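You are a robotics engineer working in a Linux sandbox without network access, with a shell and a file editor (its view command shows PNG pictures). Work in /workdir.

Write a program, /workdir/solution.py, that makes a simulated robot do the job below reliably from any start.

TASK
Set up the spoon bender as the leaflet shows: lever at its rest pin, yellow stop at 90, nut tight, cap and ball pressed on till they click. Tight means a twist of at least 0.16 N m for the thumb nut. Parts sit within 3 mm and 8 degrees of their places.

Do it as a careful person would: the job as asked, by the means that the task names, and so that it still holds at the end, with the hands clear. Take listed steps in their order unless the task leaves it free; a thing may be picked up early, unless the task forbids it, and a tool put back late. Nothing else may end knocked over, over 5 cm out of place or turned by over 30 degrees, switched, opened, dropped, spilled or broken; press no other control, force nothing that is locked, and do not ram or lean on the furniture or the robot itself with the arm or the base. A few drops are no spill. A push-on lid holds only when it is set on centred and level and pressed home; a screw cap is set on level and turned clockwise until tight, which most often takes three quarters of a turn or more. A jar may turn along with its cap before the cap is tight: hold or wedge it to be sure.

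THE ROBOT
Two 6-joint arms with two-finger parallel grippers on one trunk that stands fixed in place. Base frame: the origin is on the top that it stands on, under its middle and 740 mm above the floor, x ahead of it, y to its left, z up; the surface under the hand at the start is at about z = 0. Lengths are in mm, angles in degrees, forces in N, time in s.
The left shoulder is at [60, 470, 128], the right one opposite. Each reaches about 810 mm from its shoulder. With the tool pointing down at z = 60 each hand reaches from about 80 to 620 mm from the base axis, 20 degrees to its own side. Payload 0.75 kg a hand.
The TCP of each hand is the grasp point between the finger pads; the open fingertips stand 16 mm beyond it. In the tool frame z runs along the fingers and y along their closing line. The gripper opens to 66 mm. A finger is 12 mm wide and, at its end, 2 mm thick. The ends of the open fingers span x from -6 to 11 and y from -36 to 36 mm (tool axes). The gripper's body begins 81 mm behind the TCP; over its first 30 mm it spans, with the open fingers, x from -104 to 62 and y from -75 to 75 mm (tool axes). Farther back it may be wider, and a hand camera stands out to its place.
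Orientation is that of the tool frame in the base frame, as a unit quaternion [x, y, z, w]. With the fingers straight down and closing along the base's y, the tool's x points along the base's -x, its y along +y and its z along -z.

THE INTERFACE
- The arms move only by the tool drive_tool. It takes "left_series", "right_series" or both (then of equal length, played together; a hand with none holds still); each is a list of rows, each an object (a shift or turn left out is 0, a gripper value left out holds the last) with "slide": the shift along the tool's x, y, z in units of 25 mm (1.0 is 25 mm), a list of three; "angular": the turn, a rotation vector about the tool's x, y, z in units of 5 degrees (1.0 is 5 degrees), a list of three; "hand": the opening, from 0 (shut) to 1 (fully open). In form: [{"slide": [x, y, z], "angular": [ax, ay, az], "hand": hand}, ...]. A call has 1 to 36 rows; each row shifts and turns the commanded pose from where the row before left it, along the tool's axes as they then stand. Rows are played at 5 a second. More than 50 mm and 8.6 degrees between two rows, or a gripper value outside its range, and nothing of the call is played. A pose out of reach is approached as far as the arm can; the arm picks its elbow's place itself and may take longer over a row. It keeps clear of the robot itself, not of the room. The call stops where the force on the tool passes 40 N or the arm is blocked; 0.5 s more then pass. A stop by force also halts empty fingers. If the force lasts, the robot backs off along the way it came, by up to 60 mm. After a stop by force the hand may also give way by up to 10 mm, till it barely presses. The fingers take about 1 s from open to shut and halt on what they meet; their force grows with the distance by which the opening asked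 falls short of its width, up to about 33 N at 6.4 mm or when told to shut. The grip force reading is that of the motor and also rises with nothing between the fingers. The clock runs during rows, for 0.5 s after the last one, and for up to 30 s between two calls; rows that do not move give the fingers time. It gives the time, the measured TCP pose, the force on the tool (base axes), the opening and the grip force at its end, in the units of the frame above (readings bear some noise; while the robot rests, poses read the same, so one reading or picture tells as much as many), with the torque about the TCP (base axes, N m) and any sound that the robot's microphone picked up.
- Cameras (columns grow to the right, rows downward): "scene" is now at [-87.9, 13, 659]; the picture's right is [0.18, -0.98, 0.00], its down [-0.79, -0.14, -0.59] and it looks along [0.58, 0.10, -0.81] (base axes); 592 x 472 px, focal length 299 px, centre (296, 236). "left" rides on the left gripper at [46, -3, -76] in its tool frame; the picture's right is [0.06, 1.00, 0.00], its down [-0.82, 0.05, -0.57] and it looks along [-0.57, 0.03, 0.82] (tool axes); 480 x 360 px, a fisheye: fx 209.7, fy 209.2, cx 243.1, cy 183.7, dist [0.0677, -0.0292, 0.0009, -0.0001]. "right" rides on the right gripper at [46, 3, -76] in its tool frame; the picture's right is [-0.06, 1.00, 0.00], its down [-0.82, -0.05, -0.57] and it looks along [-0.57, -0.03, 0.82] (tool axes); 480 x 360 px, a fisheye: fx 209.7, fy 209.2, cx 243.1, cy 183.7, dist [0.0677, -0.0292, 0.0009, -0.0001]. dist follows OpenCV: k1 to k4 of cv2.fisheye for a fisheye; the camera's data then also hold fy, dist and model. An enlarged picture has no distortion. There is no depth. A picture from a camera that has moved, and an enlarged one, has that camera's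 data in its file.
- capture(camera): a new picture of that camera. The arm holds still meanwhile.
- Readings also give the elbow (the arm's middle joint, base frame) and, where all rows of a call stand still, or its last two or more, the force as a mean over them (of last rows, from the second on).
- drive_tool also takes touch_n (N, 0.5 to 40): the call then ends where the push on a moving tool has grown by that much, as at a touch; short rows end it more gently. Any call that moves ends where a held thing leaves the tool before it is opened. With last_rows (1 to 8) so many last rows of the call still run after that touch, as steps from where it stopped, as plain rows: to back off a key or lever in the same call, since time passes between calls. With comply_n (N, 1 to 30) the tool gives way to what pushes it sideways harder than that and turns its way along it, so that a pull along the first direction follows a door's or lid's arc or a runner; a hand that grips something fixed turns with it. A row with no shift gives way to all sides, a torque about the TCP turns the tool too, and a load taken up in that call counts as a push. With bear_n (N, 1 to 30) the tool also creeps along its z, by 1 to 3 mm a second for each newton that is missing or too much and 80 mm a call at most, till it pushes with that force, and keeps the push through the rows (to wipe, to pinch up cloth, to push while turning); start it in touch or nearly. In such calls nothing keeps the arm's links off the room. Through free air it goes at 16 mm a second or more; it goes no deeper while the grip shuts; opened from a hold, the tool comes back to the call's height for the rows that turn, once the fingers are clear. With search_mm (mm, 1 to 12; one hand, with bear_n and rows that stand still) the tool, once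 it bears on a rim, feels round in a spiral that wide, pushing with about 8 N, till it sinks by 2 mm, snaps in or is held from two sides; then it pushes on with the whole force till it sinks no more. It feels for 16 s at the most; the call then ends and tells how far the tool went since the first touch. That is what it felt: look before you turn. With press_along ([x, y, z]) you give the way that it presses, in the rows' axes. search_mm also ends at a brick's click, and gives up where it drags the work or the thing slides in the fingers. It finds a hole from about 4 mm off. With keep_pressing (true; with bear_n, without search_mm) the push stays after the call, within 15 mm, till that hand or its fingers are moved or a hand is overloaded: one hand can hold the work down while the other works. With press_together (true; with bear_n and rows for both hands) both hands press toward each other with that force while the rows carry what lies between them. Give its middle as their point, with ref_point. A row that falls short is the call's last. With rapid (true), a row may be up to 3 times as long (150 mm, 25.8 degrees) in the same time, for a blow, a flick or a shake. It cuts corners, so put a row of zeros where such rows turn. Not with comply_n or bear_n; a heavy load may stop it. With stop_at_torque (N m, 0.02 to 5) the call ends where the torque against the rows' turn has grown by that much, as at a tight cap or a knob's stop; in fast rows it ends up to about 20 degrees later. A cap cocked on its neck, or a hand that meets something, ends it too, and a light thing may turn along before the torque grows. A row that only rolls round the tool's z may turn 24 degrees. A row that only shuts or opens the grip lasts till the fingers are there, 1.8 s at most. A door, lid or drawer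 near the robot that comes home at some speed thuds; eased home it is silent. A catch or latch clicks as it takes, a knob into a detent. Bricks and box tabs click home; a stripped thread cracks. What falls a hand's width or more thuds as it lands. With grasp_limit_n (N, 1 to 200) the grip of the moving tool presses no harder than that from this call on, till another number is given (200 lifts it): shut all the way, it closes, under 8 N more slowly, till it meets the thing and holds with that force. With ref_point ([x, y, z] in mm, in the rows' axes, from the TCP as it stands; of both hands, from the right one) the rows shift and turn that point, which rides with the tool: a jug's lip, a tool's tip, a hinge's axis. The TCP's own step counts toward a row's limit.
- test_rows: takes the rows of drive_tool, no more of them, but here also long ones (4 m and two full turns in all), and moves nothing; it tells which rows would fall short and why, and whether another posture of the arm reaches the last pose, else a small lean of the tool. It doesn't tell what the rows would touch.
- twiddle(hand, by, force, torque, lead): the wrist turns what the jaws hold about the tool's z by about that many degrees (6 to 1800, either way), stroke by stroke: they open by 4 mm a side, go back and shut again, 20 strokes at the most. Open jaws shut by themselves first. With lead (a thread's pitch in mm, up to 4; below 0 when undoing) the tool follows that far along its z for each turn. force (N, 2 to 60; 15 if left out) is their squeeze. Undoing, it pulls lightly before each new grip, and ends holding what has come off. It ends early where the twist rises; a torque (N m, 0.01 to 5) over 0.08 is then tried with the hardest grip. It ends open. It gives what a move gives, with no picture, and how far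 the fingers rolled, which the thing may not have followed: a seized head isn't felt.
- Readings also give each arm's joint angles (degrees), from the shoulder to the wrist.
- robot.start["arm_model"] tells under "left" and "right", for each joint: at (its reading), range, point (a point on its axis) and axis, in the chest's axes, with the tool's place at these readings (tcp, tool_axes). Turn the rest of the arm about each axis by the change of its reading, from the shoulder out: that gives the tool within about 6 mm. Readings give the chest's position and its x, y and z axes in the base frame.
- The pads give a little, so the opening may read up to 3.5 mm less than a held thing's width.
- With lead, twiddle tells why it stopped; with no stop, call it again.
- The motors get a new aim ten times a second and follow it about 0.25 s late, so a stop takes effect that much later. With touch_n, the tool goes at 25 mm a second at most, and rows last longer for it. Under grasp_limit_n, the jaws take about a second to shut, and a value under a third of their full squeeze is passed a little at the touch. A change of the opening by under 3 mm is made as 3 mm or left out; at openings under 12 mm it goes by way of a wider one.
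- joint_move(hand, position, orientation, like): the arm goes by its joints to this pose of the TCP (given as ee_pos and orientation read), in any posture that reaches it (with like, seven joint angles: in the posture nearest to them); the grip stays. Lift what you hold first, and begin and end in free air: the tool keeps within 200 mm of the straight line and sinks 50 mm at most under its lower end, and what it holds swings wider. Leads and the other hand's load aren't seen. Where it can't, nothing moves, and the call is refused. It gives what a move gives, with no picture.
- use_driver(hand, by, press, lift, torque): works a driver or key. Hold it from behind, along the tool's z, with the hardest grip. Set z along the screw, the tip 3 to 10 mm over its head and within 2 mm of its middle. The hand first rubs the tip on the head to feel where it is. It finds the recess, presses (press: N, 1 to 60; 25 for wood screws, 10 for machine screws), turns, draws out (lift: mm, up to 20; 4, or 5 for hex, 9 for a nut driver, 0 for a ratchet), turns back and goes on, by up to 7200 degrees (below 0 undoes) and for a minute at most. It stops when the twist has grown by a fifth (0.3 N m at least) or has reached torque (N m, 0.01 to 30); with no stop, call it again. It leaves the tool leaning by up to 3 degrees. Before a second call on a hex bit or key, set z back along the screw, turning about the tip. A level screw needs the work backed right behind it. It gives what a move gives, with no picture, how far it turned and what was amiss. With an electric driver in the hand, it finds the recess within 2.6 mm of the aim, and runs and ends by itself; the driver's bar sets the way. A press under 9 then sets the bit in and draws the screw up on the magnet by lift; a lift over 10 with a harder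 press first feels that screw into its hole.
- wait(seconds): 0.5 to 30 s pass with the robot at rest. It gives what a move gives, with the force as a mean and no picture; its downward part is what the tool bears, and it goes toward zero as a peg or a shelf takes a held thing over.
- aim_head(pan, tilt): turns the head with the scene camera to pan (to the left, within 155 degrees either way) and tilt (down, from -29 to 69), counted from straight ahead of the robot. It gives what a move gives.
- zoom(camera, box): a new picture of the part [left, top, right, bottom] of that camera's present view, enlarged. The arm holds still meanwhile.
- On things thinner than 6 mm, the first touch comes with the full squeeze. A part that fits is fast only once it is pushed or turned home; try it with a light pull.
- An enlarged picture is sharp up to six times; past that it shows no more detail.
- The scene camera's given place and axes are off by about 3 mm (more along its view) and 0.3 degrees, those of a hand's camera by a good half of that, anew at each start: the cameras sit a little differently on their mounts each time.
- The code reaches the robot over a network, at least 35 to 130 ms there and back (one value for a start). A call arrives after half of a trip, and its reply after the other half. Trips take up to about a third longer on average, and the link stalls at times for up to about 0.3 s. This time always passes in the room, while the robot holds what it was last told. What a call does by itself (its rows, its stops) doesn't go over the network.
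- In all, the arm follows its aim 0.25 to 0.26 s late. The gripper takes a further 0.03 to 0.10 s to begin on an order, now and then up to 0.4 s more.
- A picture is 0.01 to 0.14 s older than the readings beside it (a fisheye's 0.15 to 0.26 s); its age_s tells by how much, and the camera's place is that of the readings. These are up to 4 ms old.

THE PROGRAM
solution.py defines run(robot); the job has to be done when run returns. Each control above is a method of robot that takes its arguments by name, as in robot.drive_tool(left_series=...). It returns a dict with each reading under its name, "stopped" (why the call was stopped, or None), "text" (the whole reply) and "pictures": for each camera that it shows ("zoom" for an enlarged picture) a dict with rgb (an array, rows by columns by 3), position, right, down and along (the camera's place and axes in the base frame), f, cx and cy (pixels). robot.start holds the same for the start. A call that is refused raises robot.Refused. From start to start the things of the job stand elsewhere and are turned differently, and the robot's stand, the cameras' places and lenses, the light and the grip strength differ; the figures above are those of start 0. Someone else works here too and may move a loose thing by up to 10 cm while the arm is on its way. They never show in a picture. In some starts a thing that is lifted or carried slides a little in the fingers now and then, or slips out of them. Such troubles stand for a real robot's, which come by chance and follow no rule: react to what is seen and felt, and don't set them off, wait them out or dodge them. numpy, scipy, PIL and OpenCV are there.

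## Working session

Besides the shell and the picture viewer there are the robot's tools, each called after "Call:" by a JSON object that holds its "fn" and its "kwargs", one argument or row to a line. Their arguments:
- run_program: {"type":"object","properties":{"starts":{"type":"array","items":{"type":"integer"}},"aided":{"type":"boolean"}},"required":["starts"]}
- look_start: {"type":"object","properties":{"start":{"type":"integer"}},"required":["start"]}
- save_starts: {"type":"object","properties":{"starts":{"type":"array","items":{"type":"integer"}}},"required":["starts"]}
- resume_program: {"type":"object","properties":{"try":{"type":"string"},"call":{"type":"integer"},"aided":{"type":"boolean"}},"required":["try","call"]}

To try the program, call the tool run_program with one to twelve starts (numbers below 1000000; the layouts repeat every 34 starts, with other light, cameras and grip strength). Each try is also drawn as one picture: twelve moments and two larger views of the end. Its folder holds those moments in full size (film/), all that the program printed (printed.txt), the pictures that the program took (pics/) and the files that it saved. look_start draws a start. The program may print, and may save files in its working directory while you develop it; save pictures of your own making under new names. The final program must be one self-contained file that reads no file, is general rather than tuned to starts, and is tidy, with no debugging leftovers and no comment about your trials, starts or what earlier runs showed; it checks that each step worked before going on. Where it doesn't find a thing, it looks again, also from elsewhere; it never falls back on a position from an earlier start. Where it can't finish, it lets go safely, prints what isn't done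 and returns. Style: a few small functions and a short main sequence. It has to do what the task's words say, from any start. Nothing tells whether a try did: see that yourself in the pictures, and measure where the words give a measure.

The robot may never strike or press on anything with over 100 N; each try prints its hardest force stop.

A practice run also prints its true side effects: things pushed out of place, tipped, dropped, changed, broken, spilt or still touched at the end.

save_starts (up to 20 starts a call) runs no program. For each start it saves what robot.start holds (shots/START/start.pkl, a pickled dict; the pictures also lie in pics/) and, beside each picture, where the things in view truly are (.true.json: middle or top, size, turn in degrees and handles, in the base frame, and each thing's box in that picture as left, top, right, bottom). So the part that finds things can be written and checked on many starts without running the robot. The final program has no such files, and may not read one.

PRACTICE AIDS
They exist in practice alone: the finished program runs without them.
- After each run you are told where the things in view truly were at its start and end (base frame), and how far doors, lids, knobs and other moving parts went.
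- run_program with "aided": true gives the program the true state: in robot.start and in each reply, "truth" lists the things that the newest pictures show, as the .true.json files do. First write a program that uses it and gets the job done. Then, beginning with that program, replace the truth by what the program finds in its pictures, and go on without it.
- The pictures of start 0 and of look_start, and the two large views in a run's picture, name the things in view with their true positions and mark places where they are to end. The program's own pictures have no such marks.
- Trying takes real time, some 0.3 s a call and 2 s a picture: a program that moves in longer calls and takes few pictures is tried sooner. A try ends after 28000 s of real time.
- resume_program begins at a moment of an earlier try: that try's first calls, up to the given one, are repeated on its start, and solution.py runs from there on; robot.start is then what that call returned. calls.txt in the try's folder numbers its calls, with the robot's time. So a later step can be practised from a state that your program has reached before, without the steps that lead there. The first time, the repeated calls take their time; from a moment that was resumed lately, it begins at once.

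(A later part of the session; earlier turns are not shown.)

```bash
cd /workdir; cat dev/src/e_world.py dev/src/f_find.py
```

```text
# ---------------------------------------------------------------- the bench and the calibration

ARM_SPREAD = [1, 0.5, 0.7, 3, 3, 3] + [1.5] * 3 + [0.2] * 3      # joint offsets, camera mount
HEAD_SPREAD = [2.5, 2.5, 5, 0.3, 0.3, 0.3]
COARSE, FINE = (50, 40, 30, 20, 12, 8, 4, 3, 2), (12, 8, 4, 3, 2)   # how far edges are sought, in pixels
MARGINS = (1, -3, -7)                # gaps kept to things, which are reckoned amply: usual, and in tight places
TABLE = Box((-200, -900, -40), (900, 900, 0))
ROBOT_SOLIDS = [(shift(), Turned([(55, 0, 20), (35, 0, 700)]))] + [
    (shift(*pose[:2, 3]), Turned([(104, 0, 25), (70, 0, 160)])) for pose in SHOULDER.values()]


class Bench:
    """What is known of the bench: the plate, the parts, the obstacles, and the errors of arms and cameras."""

    def __init__(self, robot):
        self.robot = robot
        self.arms = {side: Arm(robot, side) for side in ("left", "right")}
        self.head_error, self.plate, self.first_plate = np.eye(4), None, None
        self.sightings, self.errors = [], np.zeros(33)
        self.poses, self.solids, self.clutter = {}, list(ROBOT_SOLIDS), np.zeros((0, 3))
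        self.loose, self.mistakes = list(PARTS), {name: [] for name in PARTS}
        self.strayed, self.margin = set(), MARGINS[0]

    def look(self, point=None, radius=None):
        """The scene camera's whole view, or its view round a point of the last whole one."""
        if point is None:
            picture = self.robot.capture(camera="scene")["pictures"]["scene"]
        else:
            half = max(radius * self.whole.f / norm(point - self.whole.pose[:3, 3]), 39) * np.array([1.254, 1])
            middle = np.clip(self.whole.pixels(point), half, self.whole.size - half)
            box = [int(v) for v in (*(middle - half), *(middle + half))]
            picture = self.robot.zoom(camera="scene", box=box)["pictures"]["zoom"]
        view = View(picture, lambda: camera_pose(picture) @ self.head_error)
        if point is None:
            self.whole = view
        return view

    def learn(self, view, fit, expected):
        """Adds a sighting, with the pose that its thing should have before the camera, and refits all errors."""
        doubt = inv(fit.weight + 1e-6 * np.eye(6)) + np.diag([0.3] * 3 + [0.08] * 3) ** 2
        self.sightings.append((inv(view.pose) @ fit.pose, expected, np.linalg.cholesky(inv(doubt)).T))
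        spread = np.r_[ARM_SPREAD, ARM_SPREAD, HEAD_SPREAD, 50, 50, 10]

        def misfit(errors):
            self.adopt(errors)
            misses = [root @ step_between(seen, expect()) for seen, expect, root in self.sightings]
            return np.concatenate([errors / spread, *misses])

        self.adopt(least_squares(misfit, self.errors, max_nfev=4, x_scale=spread).x)

    def adopt(self, errors):
        self.errors = errors
        for arm, own in zip(self.arms.values(), errors[:24].reshape(2, 12)):
            arm.offsets, arm.camera_error = own[:6], nudge(own[6:])
        self.head_error = nudge(errors[24:30])
        self.plate = self.first_plate @ shift(*errors[30:32]) @ turn("z", errors[32])

    def seat(self, name):
        part = PARTS[name]
        return (self.plate if part.on == "plate" else self.poses[part.on]) @ part.seat

    def credit(self, name, fit):
        """A fit's support, less for an odd attitude and for each time that the same sighting came to nothing."""
        if fit.pose is None:
            return 0
        gaps = [(fit.pose - pose)[:3] for pose in self.mistakes[name]]
        repeats = sum(norm(gap[:, 3]) < 15 and norm(gap[:, 2]) < 0.5 for gap in gaps)
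        return fit.support * 0.7 ** repeats * (1 if name == BALL or upright(fit.pose) else 0.88)

    def things(self, without=None):
        """Pose and shape of everything known but one part."""
        parts = [(pose, PARTS[name].shape) for name, pose in self.poses.items() if name != without]
        return self.solids + [(self.plate, solid) for solid in PLATE_SOLIDS] + parts

    def tops(self):
        """Pose and box of the level tops on which a part may lie."""
        lever = [] if LEVER in self.loose else [(self.poses[LEVER], Lever.bar)]
        return [(shift(), TABLE), (self.plate, PLATE_SOLIDS[0]), (self.plate, PAD)] + lever

    def gaps(self, points, without=None):
        return distance(self.things(without), points)


def distance(things, points):
    return np.min([solid.distance(carry(inv(pose), points)) for pose, solid in things], axis=0)


def facing(side, point, yaw=0.0, tilt=0.0):
    """A tool pose at a point: yaw counts from the arm's own direction, tilt points the fingers outward."""
    outward = heading(point - SHOULDER[side][:3, 3])
    return shift(*point) @ turn("z", outward) @ turn("y", -tilt) @ turn("z", yaw) @ DOWN


def park(arm):
    posture = np.array([-8 if arm.side == "left" else 8, -20, 108, 0, 92, 0])
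    if norm(arm.q + arm.offsets - posture) > 10:
        arm.swing(posture)


def find_plate(bench):
    view = bench.look()
    red, green, blue = np.moveaxis(view.rgb, 2, 0)
    spots = view.on_level(np.argwhere((blue > 1.5 * red + 4) & (blue > 1.15 * green))[:, ::-1], PLATE_TOP)
    spots = spots[(spots[:, 0] > 80) & (spots[:, 0] < 700)]
    if len(spots) < 200:
        raise Trouble("the plate is not in view")
    spot = spots[norm(spots - np.median(spots, axis=0), axis=1) < 150].mean(0)
    view = bench.look(spot, 125)
    guesses = [shift(*spot) @ turn("z", yaw) @ shift(*-(PLATE.low + PLATE.high) / 2) for yaw in range(0, 360, 30)]
    fit = max((refine([view], plate_shape, guess, [30, 30, 6, 0.5, 0.5, 30], COARSE) for guess in guesses),
              key=lambda fit: fit.support)
    if fit.support < 0.55:
        raise Trouble("the plate is not clearly seen")
    bench.first_plate = shift(*fit.pose[:2, 3], PLATE_TOP) @ turn("z", heading(fit.pose[:2, 0]))
    bench.learn(view, fit, lambda: inv(view.locate()) @ bench.plate)


def sight_plate(bench, arm):
    view = arm.look()
    fit = max((refine([view], plate_shape, bench.plate, [15] * 3 + [5] * 3, reaches) for reaches in (COARSE, FINE)),
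              key=lambda fit: fit.support)
    if fit.support > 0.5:
        bench.learn(view, fit, lambda: inv(view.locate()) @ bench.plate)
    return fit.support > 0.5


def sight_fingers(bench, arm):
    arm.jaws(40)
    view = arm.look(arm.tool[:3, 3], 36, fingers=True)
    view.pose = arm.mount
    fit = refine([view], finger_shape(arm.width), np.eye(4), [2] * 3 + [0.2] * 3, COARSE[2:])
    if fit.support > 0.6:
        bench.learn(view, fit, lambda: inv(arm.mount))
    arm.jaws(66)


def calibrate(bench):
    """Finds the plate, then the errors of both arms by looking at it from several sides."""
    for arm in bench.arms.values():
        park(arm)
    bench.robot.aim_head(pan=15, tilt=55)
    find_plate(bench)
    middle = carry(bench.plate, [25, 10, 0])
    looks = {"left": [((0, 0, 140), 0, 0), ((-10, 0, 120), 70, 0), ((-50, 30, 120), 0, 20),
                      ((-20, 0, 120), -60, 0), ((-40, -70, 120), -90, 0)],
             "right": [((-60, -130, 160), 0, 35), ((-110, -150, 130), 30, 15), ((-20, -130, 130), -40, 30)]}
    for side, arm in bench.arms.items():
        sight_fingers(bench, arm)
        good = 0
        for offset, yaw, tilt in looks[side]:
            tool = facing(side, middle + offset, yaw, tilt)
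            if arm.allows(inverse(side, tool)):
                arm.go(tool, pace=30)
                good += sight_plate(bench, arm)
        park(arm)
        if good < 2:
            raise Trouble(f"the {side} hand's camera does not find the plate")


# ---------------------------------------------------------------- finding things

# Lightness, red against green and blue against green: logarithms, counted from the table's.
TINTS = {BALL: (-0.7, 1.1, 0.15), CAP: (-0.4, -0.76, -0.3), "angle stop": (-0.23, 0.13, -1.06),
         NUT: (-0.7, 0.16, -0.66), "spacer ring": (-0.8, 0.32, -0.5), LEVER: (-0.9, -0.12, 0.25),
         "roller": (0.35, -0.08, 0.17), "forming die": (-0.3, -0.07, 0.16), "tall stop": (-0.25, -0.06, 0.15)}
LYING = {BALL: [80.5], "angle stop": [79.5], NUT: [90, 63]}      # tilts; other parts lie level
SURE, LIKELY = 0.62, 0.45                                        # supports of a fit
LEAFLET_FACE, LEAFLET = Box((-210, 0, 0), (210, 301, 0)), Box((-210, 0, -170), (210, 301, 0))


def mosaic(bench):
    """One sharp view of the whole working area, joined from six enlarged pictures."""
    whole, rows = bench.look(), []
    for top in (132, 250):
        tiles = [bench.robot.zoom(camera="scene", box=[left, top, left + 148, top + 118])["pictures"]["zoom"]
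                 for left in (74, 222, 370)]
        rows.append(np.hstack([tile["rgb"] * (whole.rgb[top:top + 118, left:left + 148].mean((0, 1))
                                              / tile["rgb"].mean((0, 1))) for left, tile in zip((74, 222, 370), tiles)]))
    picture = dict(tiles[0], rgb=np.vstack(rows), cy=tiles[0]["cy"] + len(rows[0]))
    return View(picture, whole.locate)


def find_furniture(bench):
    """The two leaflets, the back wall behind them, and the left wall, where the table's brightness drops."""
    view, wall = bench.whole, Box((0, -2000, 0), (500, 2000, 1500))
    for ys in (range(-60, 420, 5), range(-660, -330, 5)):
        spots = np.array([[x, y, 0.0] for x in range(370, 640, 5) for y in ys])
        guesses = [view.match(LEAFLET_FACE, turn("z", yaw) @ turn("x", 61.7), spots) for yaw in range(-114, -65, 2)]
        bench.solids.append((shift(-5) @ max(guesses, key=lambda guess: guess[0])[1], LEAFLET))
    bench.solids.append((shift(max(pose[0, 3] for pose, _ in bench.solids) + 200), wall))
    ys = np.arange(540, 760, 2.0)
    brightness = sample(view.tones[..., 0], view.pixels([[[x, y, 0] for x in range(250, 480, 6)] for y in ys]))
    drop = np.clip(brightness[:-4] - brightness[4:], -0.25, 0.25).mean(1)
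    bench.solids.append((shift(y=ys[drop.argmax()]) @ turn("z", 90), wall))


def mark(name):
    """A point of a part round which its tint shows."""
    return np.array([90, 0, 10] if name == LEVER else [0, 0, 0.85 * PARTS[name].height])


def resting(name, tilt, yaw=0):
    """A part's pose on the table, with its mark over the origin."""
    pose = turn("z", yaw) @ turn("y", tilt) @ shift(*-mark(name))
    return shift(z=-heights(name, pose).min()) @ pose


def attitudes(name):
    """The poses in which a part usually rests, and those in which it may also."""
    if name == LEVER:
        return [turn("z", yaw) @ resting(name, 0) for yaw in range(0, 360, 4)], []
    lying = [turn("z", yaw) @ pose for pose in [resting(name, tilt) for tilt in LYING.get(name, [90])]
             for yaw in range(0, 360, 12)]
    if name == BALL:
        return lying + [resting(name, 0)], []
    return [resting(name, 0)], lying + [resting(name, 180)] * (name not in ("spacer ring", "forming die", "roller"))


def merit(view, name, pose, support):
    """How much of a view a part in this pose explains."""
    return (support - 0.3) * view.shows(view.outline(PARTS[name].shape, pose)[1]).sum()


def best_fit(view, name, guesses, rise, count=6, credit=lambda fit: fit.support):
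    """Of the likeliest guesses (score, pose), the one that explains most; rise: how far heights may be off."""
    fits, shape = [], PARTS[name].shape
    for _, pose in sorted(guesses, key=lambda guess: -guess[0])[:count]:
        spin = 4 if name == LEVER else 0.01
        spread = [4, 4, rise, 0.2, 0.2, spin] if abs(pose[2, 2]) > 0.9 else [rise, 4, 4, 8, 1, 0.01]
        fits += [refine([view], shape, pose, spread, reaches) for reaches in (FINE, FINE[2:])]
    return max(fits, key=lambda fit: merit(view, name, fit.pose, credit(fit)), default=NO_FIT)


def patches(bench, view, name):
    """The pixels of a part's tint, in open view, that nothing known accounts for; in small groups."""
    known = [(pose, PARTS[other].shape) for other, pose in bench.poses.items()
             if other != name and (other != LEVER or LEVER in bench.loose)]
    known += [(bench.plate, solid) for solid in PLATE_SOLIDS[2:]] + ROBOT_SOLIDS[1:]
    leeway = [0.35, 0.1, 0.14] + 0.25 * np.abs(TINTS[name])
    mask = (norm((view.tints - TINTS[name]) / leeway, axis=2) < 1) & (view.covered(known) == 0)
    mask = cv2.dilate(cv2.erode(mask.astype(np.uint8), np.ones((4, 4))), np.ones((17, 17)))
    pixels = np.argwhere(mask[::3, ::3])[:, ::-1] * 3
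    rays = np.array([view.on_level(pixels, z) for z in (10, 50, 90, 130)])
    nearest = [40, -430 if name in bench.strayed else -290]      # another job's parts lie to the right
    pixels = pixels[(rays[0, :, :2] > nearest).all(1) & (distance(bench.solids, rays) > 0).all(0)]
    return [pixels[(pixels // 120 == cell).all(1)] for cell in np.unique(pixels // 120, axis=0)]


def stands(bench, view, pixels, height):
    """For each level top, the spots on it over which a point at some height would show in these pixels."""
    for frame, box in bench.tops():
        spots = view.on_level(pixels, height + carry(frame, box.high)[2]) - height * UP
        spots = spots[(box.distance(carry(inv(frame), spots)) < 1) & (distance(bench.tops(), spots + UP) > 0)]
        if len(spots):
            yield spots


def find_part(bench, view, name):
    """Searches a view for a part, on the table and on the bender."""
    guesses, groups = [], patches(bench, view, name)
    for poses in attitudes(name):
        for patch in groups:
            matches = [view.match(PARTS[name].shape, pose, spots) for pose in poses
                       for spots in stands(bench, view, patch, carry(pose, mark(name))[2])]
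            guesses += sorted(matches, key=lambda match: -match[0])[:3]
        fit = best_fit(view, name, guesses, 0.1, 36, lambda fit: bench.credit(name, fit))
        if fit.support > SURE and name not in bench.strayed:
            break
    return fit


def survey(bench):
    """Finds the loose parts, and the other things on the table, with both arms out of the way."""
    for arm in bench.arms.values():
        park(arm)
    view = mosaic(bench)
    bench.poses = {name: pose for name, pose in bench.poses.items() if name not in bench.loose}
    for name in filter(bench.loose.__contains__, TINTS):
        fit = find_part(bench, view, name)
        if bench.credit(name, fit) > SURE:
            bench.poses[name] = fit.pose
    known = cv2.dilate(view.covered(bench.things()[len(bench.solids):]), np.ones((9, 9)))
    other = cv2.erode((norm(view.tints / [0.6, 0.07, 0.11], axis=2) > 1).astype(np.uint8), np.ones((3, 3))) > known
    spots = view.on_level(np.argwhere(other[::3, ::3])[:, ::-1] * 3, 20)
    bench.clutter = spots[(spots[:, 0] > 40) & (distance(bench.solids, spots) > 0)]


def scout(bench, name):
    """Looks for a part also from the hands, which see what is hidden from the head."""
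    views = [mosaic(bench)]
    for side, bearings in (("left", (-10, -35, -60)), ("right", (20, 45, 65))):
        arm = bench.arms[side]
        for bearing, roll in itertools.product(bearings, (-90, 90)):
            arm.swing(np.array([bearing, 5, 85, 0, 90, roll]))
            views.append(arm.look())
        park(arm)
    fit = max((find_part(bench, view, name) for view in views), key=lambda fit: bench.credit(name, fit))
    if fit.support > LIKELY:
        bench.poses[name] = fit.pose


def framing(name, pose):
    """The point and the radius of a view that shows a part."""
    half = PARTS[name].height / 2
    return (carry(pose, [70, 0, 10]), 110) if name == LEVER else (carry(pose, half * UP), half + 35)


def aligned(name, pose, like):
    """A part's pose, spun about its axis, if it is round, to be as near to another pose as it can."""
    spin = inv(pose) @ like
    return pose if name == LEVER else pose @ turn("z", heading([spin[0, 0] + spin[1, 1], spin[1, 0] - spin[0, 1]]))


def look_closely(bench, arm, name):
    """Measures a part from the hand that hovers over it; tells whether it lies as it was thought to."""
    pose, shape = bench.poses.pop(name), PARTS[name].shape
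    view = arm.look(*framing(name, pose))
    spots = grid(24, 0.9) + [*carry(pose, mark(name))[:2], heights(name, pose).min()]
    yaws = [0] if upright(pose) and name != LEVER else range(-9, 10, 3)
    alike = [turn("z", yaw) @ shift(*-spots.mean(0)) @ pose for yaw in yaws]
    same, other = (best_fit(view, name, [view.match(shape, attitude, spots + rise * UP)
                                         for attitude in poses for rise in (-7, 0, 7)], 3)
                   for poses in (alike, sum(attitudes(name), [])))
    fit = max(same, other._replace(support=0.8 * other.support),
              key=lambda fit: merit(view, name, fit.pose, fit.support))
    if fit.support < LIKELY:
        bench.mistakes[name].append(pose)
        raise Trouble(f"the {name} is not where it was seen")
    bench.poses[name] = aligned(name, fit.pose, pose)
    return abs(step_between(pose, bench.poses[name])).max() < 15


def sight_lever(bench, views, plate):
    """Measures how the lever is turned on its post, by the sides of its bar; tells whether they are seen."""
    post = shift(*PARTS[LEVER].seat[:3, 3])
    for angles, enough in ((lever_angle(bench) + np.arange(-2, 2.2, 0.7), 0.4), (np.arange(-2, 50, 0.7), 0.55)):
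        poses = sorted((plate @ post @ turn("z", angle) for angle in angles), key=lambda pose: -sum(
            view.match(bar_sides, placed(pose, 0), pose[None, :3, 3])[0] for view in views))
        fit = max((refine(views, bar_sides, pose, [0.3, 0.3, 0.3, 0.1, 0.1, 1], FINE[1:]) for pose in poses[:3]),
                  key=lambda fit: fit.support)
        NOTE("  lever %.2f" % heading((inv(plate) @ fit.pose)[:2, 0]), SHOW("lever", fit.pose))
        if fit.support > enough:
            bench.poses[LEVER] = bench.plate @ inv(plate) @ fit.pose
            return True
    return False


def lever_angle(bench):
    return heading((inv(bench.plate) @ bench.poses[LEVER])[:2, 0])


def sight_seat(bench, arm, name, near, strict=False):
    """A part's seat as the hand that hovers over it sees it; near: its enlarged view; strict: the lever must show."""
    views = [arm.look(), near]
    plate = refine(views, plate_shape, bench.plate, [1, 1, 1, 0.3, 0.3, 0.3], FINE).pose
    if PARTS[name].on == LEVER and not sight_lever(bench, views, plate) and strict:
        raise Trouble("the lever is not seen on its post")
    return plate @ inv(bench.plate) @ bench.seat(name)


def find_on_seat(bench, arm, name):
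    """Looks at a seat from the hand that hovers over it; if the part is on its pin, notes its pose."""
    bench.poses.pop(name, None)
    point, radius = framing(name, bench.seat(name))
    view = arm.look(point, max(radius, 60))
    seat = sight_seat(bench, arm, name, view)
    guesses = [view.match(PARTS[name].shape, turn("z", yaw) @ placed(seat, 0), grid(1.5, 0.5) + seat[:3, 3] + rise * UP)
               for rise in range(0, int(PARTS[name].depth) + 2, 2) for yaw in (range(-6, 7, 2) if name == LEVER else [0])]
    fit = best_fit(view, name, guesses, 2, 18)
    NOTE("  seat", step_between(seat, fit.pose))
    if fit.support > LIKELY:
        bench.poses[name] = bench.seat(name) @ inv(seat) @ fit.pose


def off_seat(bench, name):
    """How far from its seat a part is known to be."""
    return norm((bench.poses[name] - bench.seat(name))[:3, 3]) if name in bench.poses else np.inf
```

```bash
cd /workdir; cat dev/src/g_plan.py dev/src/h_hands.py
```

```text
# ---------------------------------------------------------------- planning

Plan = namedtuple("Plan", "arm hold width goal")     # hold: the tool's pose in the part's frame
HOVER, SPARE = 60, 11        # height for a last look; opening beyond a part's width


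def route(arm, tool):
    """The postures that lead down to a tool pose from well above everything, or None."""
    low, near = (inverse(arm.side, shift(z=height) @ tool) for height in (0, HOVER))
    if low is None or near is None:
        return None
    reach = norm(carry(inv(SHOULDER[arm.side]) @ tool, WRIST)[:2])
    hub, high = (inverse(arm.side, SHOULDER[arm.side] @ turn("z", low[0]) @ shift(out, 0, up) @ DOWN)
                 for out, up in ((350, 70), (np.clip(reach, 290, 520), 45)))
    hub[5] = near[5]
    high[3:] = (hub[3:] + near[3:]) / 2
    return [hub, high, near, low]


def reaches(arm, tool):
    return all(arm.allows(inverse(arm.side, shift(z=height) @ tool)) for height in (0, HOVER))


def tightness(bench, arm, tool, width, name):
    """How close to things the arm comes on its way to a tool pose; infinite where it cannot go."""
    if not reaches(arm, tool):
        return np.inf
    postures = route(arm, tool)
    postures = np.linspace(postures[:-1], postures[1:], 4, axis=1)[:, 1:].reshape(-1, 6)
    fingers, body, links = [], [], []
    for k, q in enumerate(postures):
        pose, opening = forward(arm.side, q), width if k > 5 else 66
        ends = np.vstack([finger_corners(opening, back) for back in (0, 6, 13, 21, 30, 40, 52, 66, 82)])
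        fingers.append(carry(pose, np.vstack([ends, (ends[::2] + ends[1::2]) / 2])))
        body.append(carry(pose, HAND_BODY))
        upper = SHOULDER[arm.side] @ turn("z", q[0]) @ turn("y", q[1])
        links += [carry(upper, [20, 0, 300]), *np.linspace(carry(upper, UPPER_ARM), carry(pose, WRIST), 6)]
    fingers, body = np.vstack(fingers), np.vstack(body)
    gap = min(bench.gaps(fingers, name).min(), bench.gaps(body, name).min() - 5,
              bench.gaps(np.array(links)).min() - 45, body[:, 2].min() - 6)
    if gap < bench.margin or crowding(bench, body, 14) > 3:
        return np.inf
    return 120 / min(gap - bench.margin + 1, 15) + 3 * crowding(bench, fingers, 4) ** 0.5


def crowding(bench, points, radius):
    """How many points of the clutter on the table have one of these points low over them."""
    low = points[points[:, 2] < 25, :2]
    return (cKDTree(low).query(bench.clutter[:, :2], distance_upper_bound=radius)[0] < radius).sum() if len(low) else 0


def holds(name, pose):
    """The ways to grip a part where it lies: hold, width and how little it is liked."""
    floor, grips = heights(name, pose).min(), PARTS[name].grips[:1 if upright(pose) else None]
    for rank, (frame, width, spins, reach) in enumerate(grips):
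        tips = finger_corners(width + SPARE, 0)
        for spin, pitch in itertools.product(spins, range(5, 361, 5)):
            hold = frame @ turn("z", spin) @ turn("y", pitch) @ shift(-PAD_MIDDLE, 0, reach - TIP)
            tool = pose @ hold
            if tool[2, 2] < -0.6 and abs(tool[2, 1]) < 0.55:
                short = max(floor + 1.5 - carry(tool, tips)[:, 2].min(), 0) / -tool[2, 2]
                dislike = lean(-tool[:3, 2]) + 60 * abs(tool[2, 1]) + 3 * short + 40 * (rank > 0)
                if reach - short > 3:
                    yield hold @ shift(z=-short), width, dislike


def upright(pose):
    return lean(pose[:3, 2]) < 25


def heights(name, pose):
    """The heights of points all over a part's outline."""
    eyes = np.array([(900, 0, 0), (-900, 0, 0), (0, 900, 0), (0, -900, 0), (1, 0, 900)])
    return carry(pose, np.vstack([PARTS[name].shape(eye)[0] for eye in eyes] + [PARTS[name].height * UP]))[:, 2]


def spun(goal, hold):
    """A round part's lying pose, spun so that the hand comes from above."""
    return goal if abs(goal[2, 2]) > 0.9 else goal @ turn("z", heading(-goal[2]) - heading(hold[:, 2]))


def cheapest(bench, name, pose, arms, goals, most_slant=180):
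    """The safest way to take a part from a pose to one of the goal poses, or None."""
    options = [(cost + 5 * np.random.rand(), Plan(arm, hold, width, None))
               for hold, width, cost in holds(name, pose) if lean(-hold[:3, 2]) <= most_slant
               for arm in arms if reaches(arm, pose @ hold)]
    best, least = None, np.inf
    for cost, plan in sorted(options, key=lambda option: option[0]):
        ends = [spun(goal, plan.hold) for goal in goals]
        tilts = np.array([lean(-(goal @ plan.hold)[:3, 2]) for goal in ends])
        if not ends or tilts.min() > 61 or cost + tilts.min() + 16 > least:
            continue
        cost += tightness(bench, plan.arm, pose @ plan.hold, plan.width + SPARE, name)
        for k in np.argsort(tilts):
            if tilts[k] <= 61 and cost + tilts[k] + 8 < least:
                total = cost + tilts[k] + tightness(bench, plan.arm, ends[k] @ plan.hold, plan.width + SPARE, name)
                if total < least:
                    best, least = plan._replace(goal=ends[k]), total
    return best


def free_spot(bench, name):
    """The clearest place on the table that both arms reach."""
    spots = grid(130, 15) + [210, 10, 10]
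    spots = spots[(spots[:, 0] > 160) & (np.hypot(spots[:, 0] - 60, abs(spots[:, 1]) + 470) < 540)]
    room = bench.gaps(spots, name)
    if len(bench.clutter):
        room = np.minimum(room, np.sort(norm(spots[:, None] - bench.clutter, axis=2), axis=1)[:, :8].max(1))
    return spots[np.argmax(np.minimum(room, 90) - 0.05 * norm(spots - [210, 10, 0], axis=1))] * [1, 1, 0]


def plan_fitting(bench, name, pose):
    if not upright(pose):
        return None
    goals = [bench.seat(name) @ turn("z", spin) for spin in ([0] if name == LEVER else range(0, 360, 30))]
    return cheapest(bench, name, pose, [bench.arms["left"]], goals, 1 if name in (NUT, CAP, BALL) else 21)


def poses_at(name, spot, tilt):
    """A part's poses with some tilt on a spot, turned all ways round."""
    pose = turn("y", tilt) @ shift(-70 if name == LEVER else 0, 0, -PARTS[name].height / 2)
    pose = shift(z=-heights(name, pose).min()) @ pose
    return [shift(*spot) @ turn("z", yaw) @ pose for yaw in range(0, 360, 20)]


def plan_moving(bench, name, pose):
    """A move to a free spot that stands the part up, or else lays it so that the next move can."""
    spot, arms, outline = free_spot(bench, name), bench.arms.values(), PARTS[name].shape(900 * UP + 1)[0]
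    standing = [goal for goal in poses_at(name, spot, 0) if bench.gaps(carry(goal, outline), name).min() > 8]
    plan = cheapest(bench, name, pose, arms, standing)
    if plan or upright(pose):
        return plan
    lying = poses_at(name, spot, LYING.get(name, [90])[0])
    good = np.array([cheapest(bench, name, goal, arms, standing) is not None for goal in lying])
    for chosen in (good & np.roll(good, 1) & np.roll(good, -1), good):
        plan = plan or cheapest(bench, name, pose, arms, list(itertools.compress(lying, chosen)))
    for tilt in (105, 180) if pose[2, 2] < -0.9 else ():
        plan = plan or cheapest(bench, name, pose, arms, poses_at(name, spot, tilt))
    return plan


def plan_next(bench, name):
    """The next move for a part, or None, and whether it leads to the seat."""
    for margin in MARGINS:
        bench.margin = margin
        direct = plan_fitting(bench, name, bench.poses[name])
        plan = direct or plan_moving(bench, name, bench.poses[name])
        if plan:
            break
    bench.margin = MARGINS[0]
    return plan, direct is not None


# ---------------------------------------------------------------- taking and putting

def come_down(arm, tool):
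    """Goes from anywhere above the bench to hover over a tool pose."""
    postures = route(arm, tool)
    if postures is None:
        raise Trouble("a pose is out of reach")
    arm.swing(*postures[:3])
    arm.way_up = postures[2::-1]


def draw_in(arm):
    """Goes back up the way that the arm last came down."""
    postures, arm.way_up = arm.way_up, None
    if postures:
        rise = forward(arm.side, postures[0])[2, 3] - arm.tool[2, 3]
        if rise > 15:
            arm.slide(rise * UP, pace=15)
        arm.swing(*postures[1:])


def lower(arm, tool, point, beyond=0.0, push=9.0):
    """Lowers a point of the tool onto its place, or until it meets a push; tells what is left to go."""
    goal = carry(tool, point)
    left = carry(arm.tool, point) - goal
    stride = np.clip((arm.tool - forward(arm.side, arm.q + arm.offsets + arm.strain(push * UP)))[2, 3], 2, 9)
    for _ in range(50):
        if left[2] + beyond < 0.7 or arm.load > push:
            break
        if arm.slide(-np.clip(left[2] + beyond, 1.2, stride) * UP - np.clip(left, -1, 1) * [0.6, 0.6, 0]):
            break
        left = carry(arm.tool, point) - goal
    return left[2]


def held_pose(arm, name, guess):
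    """The pose of the gripped part in the tool's frame, where it may have slid or pivoted."""
    if not arm.holding:
        raise Trouble(f"the {name} is not in the hand")
    tool, pad, lever = arm.tool, shift(PAD_MIDDLE, 0, TIP - 7), name == LEVER
    shape, half = PARTS[name].shape, PARTS[name].height / 2
    view = arm.look(carry(tool @ guess, [37, 0, 10] if lever else half * UP), 70 if lever else half + 25, fingers=True)
    slides = grid(4, 1)[:, [0, 2, 1]] @ tool[:3, :3].T
    spins = range(-18, 19, 2 if lever else 6) if lever or abs(guess[2, 2]) < 0.9 else [0]
    turned = [tool @ pad @ turn("y", pitch) @ turn("z", spin) @ inv(pad) @ guess
              for spin in spins for pitch in range(-15, 16, 5 if lever else 3)]
    best = NO_FIT
    for slip in (0, 7, 14, 21):
        expected = shift(z=-slip) @ tool @ guess
        starts = sorted((view.match(shape, placed(pose, 0), pose[:3, 3] + slides - slip * UP) for pose in turned),
                        key=lambda start: -start[0])
        for start in [expected] + [pose for _, pose in starts[:3]]:
            fit = refine([view], shape, expected, [3, 3, 3, 4, 4, 8 if lever else 0.01], FINE, start)
            best = max(best, fit, key=lambda fit: fit.support)
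        if best.support > 0.6:
            break
    if best.support < 0.42:
        raise Trouble(f"the {name} is not where it should be in the hand")
    return inv(tool) @ best.pose


def hover(bench, name, plan):
    """Brings an open hand over a part; tells whether the part lies as the plan supposes."""
    park(bench.arms["right" if plan.arm.side == "left" else "left"])
    plan.arm.jaws(66)
    come_down(plan.arm, bench.poses[name] @ plan.hold)
    return look_closely(bench, plan.arm, name)


def grasp(bench, name, plan):
    """Closes the hovering hand on a part; gives the part's pose in the tool's frame."""
    arm, tool = plan.arm, bench.poses[name] @ plan.hold
    arm.jaws(plan.width + SPARE)
    arm.approach(shift(z=heights(name, bench.poses[name]).max() + TIP + 3 - tool[2, 3]) @ tool)
    stuck = lower(arm, tool, [0, 0, 0])
    held = inv(arm.tool) @ bench.poses.pop(name)
    if stuck > 3:
        raise Trouble(f"the fingers met something beside the {name}")
    arm.relax()
    arm.jaws(0, grasp_limit_n=200)
    if abs(arm.width + 1 - plan.width) > 4:
        arm.jaws(plan.width + SPARE)
        raise Trouble(f"the grip missed the {name}")
    return shift(y=-(held @ plan.hold)[1, 3]) @ held


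def take(bench, name, plan):
    """Picks a part up; gives its pose in the tool's frame."""
    held, plan.arm.clicked = grasp(bench, name, plan), False
    plan.arm.slide(HOVER * UP, pace=15)
    held = held_pose(plan.arm, name, held)
    draw_in(plan.arm)
    return held


def let_go(bench, arm, name, pose):
    arm.relax()
    arm.jaws(arm.width + SPARE + arm.shut)
    bench.poses[name] = pose
    arm.slide(HOVER * UP, pace=15)


def set_down(bench, name, plan, held):
    arm = plan.arm
    come_down(arm, plan.goal @ plan.hold)
    held = held_pose(arm, name, held)
    tool = aligned(name, plan.goal, arm.tool @ held) @ inv(held)
    arm.approach(shift(z=6) @ tool)
    lower(arm, tool, [0, 0, 0], beyond=5, push=4)
    let_go(bench, arm, name, plan.goal)
    draw_in(arm)


def sink(arm, name, tool, foot):
    """Lowers a held part as far as it goes without force, feeling for the way where it stands on a rim."""
    for feel in (True, True, False):
        stuck = lower(arm, tool, foot, beyond=4, push=4.5)
        aside = norm((carry(arm.tool, foot) - carry(tool, foot))[:2])
        NOTE("  stuck", carry(arm.tool, foot) - carry(tool, foot), arm.reply["left_ft_force"], arm.width)
        if stuck < PARTS[name].loose or aside > 6 or not arm.holding:
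            return arm.holding and aside <= 6
        if feel:
            arm.drive([STILL] * 2, None, bear_n=9, search_mm=3, press_along=list(-arm.reading[2, :3]))
    return False


def insert(bench, name, plan, held):
    """Brings the held part over its pin or into its hole, measuring both from one place."""
    arm, depth = plan.arm, PARTS[name].depth
    come_down(arm, shift(z=depth - 25) @ plan.goal @ plan.hold)
    for _ in range(4):
        seat = sight_seat(bench, arm, name, arm.look(bench.seat(name)[:3, 3], 70))
        held = held_pose(arm, name, held)
        tool, foot = aligned(name, seat, arm.tool @ held) @ inv(held), held[:3, 3]
        arm.approach(shift(z=depth + 2.5) @ tool, foot)
        NOTE("  entry", carry(arm.tool, foot) - carry(tool, foot), step_between(arm.tool, tool)[3:])
        if sink(arm, name, tool, foot):
            return
        arm.slide((tool[2, 3] + depth + 35 - arm.tool[2, 3]) * UP)
    raise Trouble(f"the {name} does not go in")
```

```bash
cd /workdir; cat dev/src/i_job.py dev/hooks.py dev/none.py
```

```text
# ---------------------------------------------------------------- the job

PITCH = 1.5                              # of the nut's thread
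ENOUGH_TWIST, AMPLE_TWIST = 0.22, 0.3    # N m; both leave a margin over the 0.16 that is asked
AT_REST = -0.3                           # the lever's angle at its rest pin


def pull_up(arm):
    """Turns the seated nut slowly with a firm grip, at most until the pads slip; tells whether it got tight."""
    arm.roll(5, 2)
    friction, twists = arm.twist, [0.0]
    arm.jaws(0, grasp_limit_n=200)
    while len(twists) < 15 and twists[-1] < AMPLE_TWIST:
        arm.roll(2.5, 1.3)
        twists.append(arm.twist - friction)
        NOTE("  tight %.1f %.1f" % (arm.q[5], arm.aim[5] - arm.q[5]), friction, arm.twist, arm.width)
    return twists[-1] >= AMPLE_TWIST or sorted(twists)[-3] > ENOUGH_TWIST


def tighten(arm):
    """Spins the gripped nut down stroke by stroke and pulls it up; tells whether it got tight."""
    place = carry(arm.tool, PADS)
    for _ in range(16):
        before = arm.q[5]
        seated = arm.roll(150 - before, 15, stop_at_torque=0.12)
        NOTE("  stroke %.0f" % (arm.q[5] - before), arm.twist, carry(arm.tool, PADS) - place, arm.width)
        place[2] -= PITCH * (arm.q[5] - before) / 360
        if not arm.holding or norm(place - carry(arm.tool, PADS)) > 8:
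            break
        arm.relax()
        arm.jaws(42)
        arm.slide(place - carry(arm.tool, PADS))
        if arm.roll(-150 - arm.q[5], 22):
            break
        arm.slide(place - carry(arm.tool, PADS))
        NOTE("  regrip", carry(arm.tool, PADS) - place)
        if seated and pull_up(arm):
            return True
        arm.jaws(0, grasp_limit_n=12)
    return False


def press(bench, arm, name):
    """Pushes on a part's top with the shut fingertips, ever harder, until it clicks."""
    tip, top = [PAD_MIDDLE, 0, TIP], carry(bench.poses[name], PARTS[name].height * UP)
    tool = shift(*top - carry(arm.tool, tip)) @ arm.tool
    arm.jaws(0)
    for force in (18, 32, 48, 64):
        arm.approach(shift(z=4) @ tool, tip)
        lower(arm, tool, tip, beyond=6, push=3)
        arm.push(force * UP)
        NOTE("  press", force, carry(arm.tool, tip) - top, arm.reply["left_ft_force"])
        arm.relax()
        arm.slide(45 * UP, pace=15)
        if arm.clicked:
            break
    arm.jaws(66)


def fit_part(bench, name, plan):
    """Puts a part on, unless it is on already, makes it fast and checks that it sits."""
    arm = plan.arm
    if off_seat(bench, name) < PARTS[name].loose:
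        grasp(bench, name, plan)
        arm.slide(-8 * UP)
    else:
        insert(bench, name, plan, take(bench, name, plan))
    tight = name != NUT or tighten(arm)
    let_go(bench, arm, name, bench.seat(name))
    find_on_seat(bench, arm, name)
    if name in (CAP, BALL) and not arm.clicked and off_seat(bench, name) < PARTS[name].loose:
        press(bench, arm, name)
        find_on_seat(bench, arm, name)
    draw_in(arm)
    if off_seat(bench, name) > 4 or not tight or name in (CAP, BALL) and not arm.clicked:
        raise Trouble(f"the {name} is not fast on its seat")


def locate(bench, name, attempt):
    """Finds a part; after failed attempts it is also sought on its seat and from the hands."""
    if attempt:
        bench.poses.pop(name, None)
        bench.strayed.add(name)
    plan = attempt % 2 and plan_fitting(bench, name, bench.seat(name))
    if plan:
        come_down(plan.arm, bench.seat(name) @ plan.hold)
        find_on_seat(bench, plan.arm, name)
        draw_in(plan.arm)
    if name not in bench.poses:
        survey(bench)
    if name not in bench.poses:
        scout(bench, name)
    if name not in bench.poses:
        raise Trouble(f"the {name} is not found")


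def mount(bench, name, attempt):
    """Brings a part onto its seat, by way of a free spot if it lies badly."""
    locate(bench, name, attempt)
    for _ in range(8):
        plan, direct = plan_next(bench, name)
        if plan is None:
            break
        if not hover(bench, name, plan):
            draw_in(plan.arm)
        elif direct:
            fit_part(bench, name, plan)
            bench.loose.remove(name)
            return
        else:
            set_down(bench, name, plan, take(bench, name, plan))
    bench.mistakes[name].append(bench.poses[name])
    raise Trouble(f"no hand can get at the {name}")


def swing_lever(bench, arm, angle):
    """Turns the gripped lever round its post, never turning back through its friction."""
    goal, way = heading(carry(inv(bench.plate), arm.tool[:3, 3])) + angle, np.sign(angle)
    for _ in range(40):
        point = carry(inv(bench.plate), arm.tool[:3, 3])
        left = (goal - heading(point)) * way
        if left < 0.1:
            break
        step = way * np.clip(0.7 * left, 0.35, 6)
        if arm.slide(bench.plate[:3, :3] @ (carry(turn("z", step), point) - point)):
            break


def rest_lever(bench):
    """Checks that the lever lies at its rest pin, and leads it there by its far end if not."""
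    arm = bench.arms["left"]
    name, height, width = (LEVER, 22, 10) if BALL in bench.loose else (BALL, 43.5, 33)
    hold = min((shift(145, 0, height) @ turn("z", spin) @ DOWN @ shift(-PAD_MIDDLE, 0, 7 - TIP) for spin in (90, 270)),
               key=lambda hold: tightness(bench, arm, bench.poses[LEVER] @ hold, width + SPARE, name))
    arm.jaws(66)
    come_down(arm, bench.poses[LEVER] @ hold)
    for _ in range(4):
        seat = sight_seat(bench, arm, BALL, arm.look(bench.seat(BALL)[:3, 3], 70), strict=True)
        error = lever_angle(bench) - AT_REST
        if abs(error) < 0.5:
            return draw_in(arm)
        tool = seat @ inv(PARTS[BALL].seat) @ hold
        arm.jaws(width + SPARE)
        arm.approach(shift(z=26) @ tool)
        lower(arm, tool, [0, 0, 0])
        arm.jaws(0, grasp_limit_n=15)
        swing_lever(bench, arm, -error)
        let_go(bench, arm, LEVER, bench.poses[LEVER] @ turn("z", -error))
    raise Trouble("the lever is not at its rest pin")


def back_off(bench):
    """Leaves both hands empty and parked; what one still holds is set down on a free spot."""
    for arm in bench.arms.values():
        draw_in(arm)
        if arm.holding:
            tool = facing(arm.side, free_spot(bench, None) + (TIP + 2) * UP)
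            come_down(arm, shift(z=35) @ tool)
            arm.approach(shift(z=60) @ tool)
            lower(arm, tool, [0, 0, 0], push=5)
            arm.jaws(arm.width + SPARE)
            draw_in(arm)
        park(arm)


def persist(bench, step, attempts):
    """Runs a step, which is told the number of the attempt, until it works; tells whether it did."""
    for attempt in range(attempts):
        try:
            if attempt:
                back_off(bench)
            step(attempt)
            return True
        except (Trouble, bench.robot.Refused) as trouble:
            print(trouble)
    return False


def assemble(bench):
    """Does the leaflet's steps in their order; gives what is not done."""
    if not persist(bench, lambda _: calibrate(bench), 3):
        return list(PARTS)
    find_furniture(bench)
    rested = True
    for name in PARTS:
        if not persist(bench, lambda attempt: mount(bench, name, attempt), 10):
            break
        if name in (LEVER, NUT, BALL) or not bench.loose:
            rested = persist(bench, lambda _: rest_lever(bench), 3)
    return bench.loose + ["lever at its rest pin"] * (not rested)


def run(robot):
    bench = Bench(robot)
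    undone = assemble(bench)
    persist(bench, lambda _: back_off(bench), 3)
    print("Not done: " + ", ".join(undone) if undone else "The spoon bender is set up.")

import pickle, time, traceback
np.set_printoptions(suppress=True, linewidth=200, precision=2)
np.random.seed(0)
_log = open('log.txt', 'w')
def LOG(*a):
    print(*a, file=_log); _log.flush()
NOTE = LOG
_vi = View.__init__; _count = [0]; _last = {}
def _vinit(self, picture, *a):
    _vi(self, picture, *a); self.picture = picture; _count[0] += 1; self.k = _count[0]
View.__init__ = _vinit
_refine = refine; _fits = []
def refine(views, shape, *a, **k):
    f = _refine(views, shape, *a, **k); _fits.append((views, shape, f)); del _fits[:-80]; return f
def SHOW(tag, pose):
    for views, shape, f in _fits[::-1]:
        if np.allclose(f.pose, pose):
            for v in views:
                im = np.clip(v.picture['rgb'], 0, 255).astype(np.uint8).copy()
                for p in v.outline(shape, pose)[1]:
                    if abs(p).max() < 3000: cv2.circle(im, tuple(int(c) for c in np.round(p * 16)), 16, (255, 0, 255), -1, cv2.LINE_AA, 4)
                cv2.imwrite('v%03d_%s.jpg' % (v.k, tag.replace(' ', '_')), im[..., ::-1])
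                pickle.dump(dict(picture=v.picture, pose=v.pose, fit=pose), open('v%03d.pkl' % v.k, 'wb'))
            return 'v%d sup %.2f' % (views[0].k, f.support)
    return '?'
def wrap(fn):
    def deco(g):
        old = globals()[fn]; globals()[fn] = lambda *a, **k: g(old, *a, **k)
    return deco
@wrap('best_fit')
def _(old, view, name, guesses, rise, *a):
    f = old(view, name, guesses, rise, *a)
    if rise > 1 and f.pose is not None: LOG('  close', SHOW('close_' + name, f.pose))
    return f
@wrap('look_closely')
def _(old, bench, arm, name):
    g = bench.poses[name]; r = old(bench, arm, name); LOG('  moved', bench.poses[name][:3, 3] - g[:3, 3], step_between(g, bench.poses[name])[3:], '' if r else 'REPLAN'); return r
@wrap('held_pose')
def _(old, arm, name, guess):
    try: h = old(arm, name, guess)
    except Trouble:
        if _fits: LOG('  held?', SHOW('lost_' + name, _fits[-1][2].pose), arm.width)
        raise
    LOG('  held', SHOW('held_' + name, arm.tool @ h), h[:3, 3], step_between(guess, h), 'w', arm.width); return h
@wrap('survey')
def _(old, bench):
    old(bench); names = bench.loose; LOG('survey', {k.split()[-1] if k != 'angle stop' else 'angle': (*p[:3, 3].round().astype(int).tolist(), round(lean(p[:3, 2]))) for k, p in bench.poses.items() if k in names}, len(bench.clutter))
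@wrap('calibrate')
def _(old, b):
    old(b); LOG('cal', b.errors[:12], b.errors[12:24], b.errors[24:], b.plate[:2, 3], heading(b.plate[:2, 0]))
def truths(robot, cam='scene'):
    r = robot.capture(camera=cam)
    return [] if 'truth' not in r else r['truth']['things'] if isinstance(r['truth'], dict) else r['truth']
print_ = print
def print(*a, **k):
    print_(*a, **k) if k else LOG('PRINT', *a)
@wrap('mount')
def _(old, b, name, attempt):
    LOG('==', name, attempt, 't', b.arms['left'].reply['time_s']); old(b, name, attempt)
@wrap('take')
def _(old, b, name, plan):
    LOG(' take', plan.arm.side, 'w', plan.width, 'slant %.0f' % lean(-plan.hold[:3, 2]), 'tilt %.0f' % lean(-(b.poses[name] @ plan.hold)[:3, 2]), 'to', plan.goal[:3, 3], round(lean(plan.goal[:3, 2]))); return old(b, name, plan)
class Counting:
    def __init__(self, robot): self._r, self.n, self.start, self.Refused = robot, 0, robot.start, robot.Refused
    def __getattr__(self, k):
        f = getattr(self._r, k)
        def g(**a):
            self.n += 1; r = f(**a)
            extra = {k[:60]: str(v)[:70] for k, v in r.items() if k == 'heard' or any(w in k for w in ('leant', 'out of reach', 'stopped in', 'touch'))}
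            if extra: LOG('   #', self.n, extra)
            return r
        return g
def SAVE(b, tag):
    arms = {s: {k: v for k, v in vars(a).items() if k not in ('robot', 'reply')} for s, a in b.arms.items()}
    own = {k: v for k, v in vars(b).items() if k in ('head_error', 'plate', 'first_plate', 'errors', 'poses', 'clutter', 'loose')}
    own['solids'] = [(p, s.low, s.high) for p, s in b.solids[3:]]
    pickle.dump((own, arms), open('state_%d.pkl' % b.robot.n, 'wb')); LOG('state', b.robot.n, tag)
def LOAD(robot, f):
    own, arms = pickle.load(open(f, 'rb')); b = Bench.__new__(Bench); vars(b).update(own); b.robot = robot; b.arms = {}; b.margin = 1; b.strayed = set(); b.mistakes = {n: [] for n in PARTS}
    b.solids = list(ROBOT_SOLIDS) + [(p, Box(lo, hi)) for p, lo, hi in own['solids']]
    for s, d in arms.items():
        a = b.arms[s] = Arm.__new__(Arm); vars(a).update(d); a.robot = robot; a.reply = robot.start; a.tare = 0; a.way_up = None
    return b
@wrap('mount')
def _(old, b, name, attempt):
    SAVE(b, name); old(b, name, attempt)
@wrap('run')
def _(old, robot):
    try:
        old(Counting(robot))
        if 'truth' in robot.start: JUDGE(robot)
    except Exception: LOG(traceback.format_exc()[-900:]); print_('FAILED')

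def JUDGE(robot):
    robot.capture(camera='scene'); r = robot.zoom(camera='scene', box=[220, 150, 420, 310])
    t = truths(robot); pickle.dump(t, open('truth_end.pkl', 'wb'))
_drives = []
_drive = Arm.drive
def _dr(self, rows, aim, **o):
    r = _drive(self, rows, aim, **o)
    _drives.append(dict(n=getattr(self.robot, 'n', 0), side=self.side, aim=self.aim.copy(), q=self.q.copy(), off=self.offsets.copy(), F=self.reply[self.side + '_ft_force'], T=self.reply[self.side + '_ft_torque'], w=self.width, stop=r, o=o, rows=len(rows), heard=self.reply.get('heard')))
    if len(_drives) % 10 == 0: pickle.dump(_drives, open('drives.pkl', 'wb'))
    return r
Arm.drive = _dr
```

```bash
cd /workdir; grep -n -i -B3 -A12 "robot's body\|would meet" runs/031_start37/log.txt | cut -c1-220 | head -70
```

```text
42-  close v38 sup 0.78
43-  moved [6.44 2.06 0.52] [-0.05  0.07 -0.  ] 
44- take left w 36 slant 0 tilt 0 to [325.89 175.96  48.  ] 0
45:   # 207 {'left hand out of reach, approached as far as the arm can': "row 1 (row 1: the arm would meet the robot's body; short by 7.0 mm and"}
46:   # 208 {'left hand out of reach, approached as far as the arm can': "row 1 (row 1: the arm would meet the robot's body; short by 8.0 mm and"}
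47:   # 209 {'left hand out of reach, approached as far as the arm can': "row 1 (row 1: the arm would meet the robot's body; short by 10.0 mm an"}
48:   # 212 {'left hand out of reach, approached as far as the arm can': "row 1 (row 1: the arm would meet the robot's body; short by 3.0 mm and"}
49:   # 216 {'left hand out of reach, approached as far as the arm can': "row 1 (row 1: the arm would meet the robot's body; short by 3.0 mm and"}
50:   # 219 {'left hand out of reach, approached as far as the arm can': "row 1 (row 1: the arm would meet the robot's body; short by 3.0 mm and"}
51:   # 220 {'left hand out of reach, approached as far as the arm can': "row 1 (row 1: the arm would meet the robot's body; short by 3.0 mm and"}
52:   # 221 {'left hand out of reach, approached as far as the arm can': "row 1 (row 1: the arm would meet the robot's body; short by 3.0 mm and"}
53:   # 223 {'left hand out of reach, approached as far as the arm can': "row 1 (row 1: the arm would meet the robot's body; short by 3.0 mm and"}
54:   # 230 {'left hand out of reach, approached as far as the arm can': "row 1 (row 1: the arm would meet the robot's body; short by 3.0 mm and"}
55:   # 231 {'left hand out of reach, approached as far as the arm can': "row 1 (row 1: the arm would meet the robot's body; short by 3.0 mm and"}
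56:   # 232 {'left hand out of reach, approached as far as the arm can': "row 1 (row 1: the arm would meet the robot's body; short by 3.0 mm and"}
57:   # 233 {'left hand out of reach, approached as far as the arm can': "row 1 (row 1: the arm would meet the robot's body; short by 3.0 mm and"}
58:   # 237 {'left hand out of reach, approached as far as the arm can': "row 1 (row 1: the arm would meet the robot's body; short by 4.0 mm and"}
59:   # 238 {'left hand out of reach, approached as far as the arm can': "row 1 (row 1: the arm would meet the robot's body; short by 3.0 mm and"}
60:   # 240 {'left hand out of reach, approached as far as the arm can': "row 1 (row 1: the arm would meet the robot's body; short by 3.0 mm and"}
61:   # 241 {'left hand out of reach, approached as far as the arm can': "row 1 (row 1: the arm would meet the robot's body; short by 3.0 mm and"}
62:   # 242 {'left hand out of reach, approached as far as the arm can': "row 1 (row 1: the arm would meet the robot's body; short by 3.0 mm and"}
63:   # 245 {'left hand out of reach, approached as far as the arm can': "row 1 (row 1: the arm would meet the robot's body; short by 3.0 mm and"}
64:   # 248 {'left hand out of reach, approached as far as the arm can': "row 1 (row 1: the arm would meet the robot's body; short by 3.0 mm and"}
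65:   # 251 {'left hand out of reach, approached as far as the arm can': "row 1 (row 1: the arm would meet the robot's body; short by 3.0 mm and"}
66:   # 253 {'left hand out of reach, approached as far as the arm can': "row 1 (row 1: the arm would meet the robot's body; short by 3.0 mm and"}
67:   # 255 {'left hand out of reach, approached as far as the arm can': "row 1 (row 1: the arm would meet the robot's body; short by 3.0 mm and"}
68:   # 257 {'left hand out of reach, approached as far as the arm can': "row 1 (row 1: the arm would meet the robot's body; short by 3.0 mm and"}
69:   # 258 {'left hand out of reach, approached as far as the arm can': "row 1 (row 1: the arm would meet the robot's body; short by 3.0 mm and"}
70-PRINT the fingers met something beside the forming die
71-PRINT the arm did not get where it was sent
72-state 262 forming die
73-== forming die 2 t 397.2
74-survey {'handle': (234, -72, 11, 81), 'cap': (366, -78, 0, 0), 'angle': (456, -53, -1, 0), 'nut': (246, 329, 0, 0), 'roller': (449, 113, 0, 0), 'die': (216, 429, 0, 0), 'stop': (563, -159, -1, 0)} 17273
75-  close v41 sup 0.89
76-  close v41 sup 0.89
77-  moved [6.29 2.2  0.18] [0.02 0.05 0.  ] 
78- take left w 36 slant 0 tilt 0 to [325.89 175.96  48.  ] 0
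79-  held v42 sup 0.83 [ 1.79  0.01 21.4 ] [ 1.12 -0.62 -0.36  0.6   0.43  0.  ] w 35.5
80-  held v45 sup 0.85 [ 1.59 -0.59 20.92] [-0.13 -0.62  0.48 -0.29 -0.4   0.  ] w 35.5
81-  entry [ 1.34 -0.71 39.68] [-0.74 -0.61 -0.04]
```

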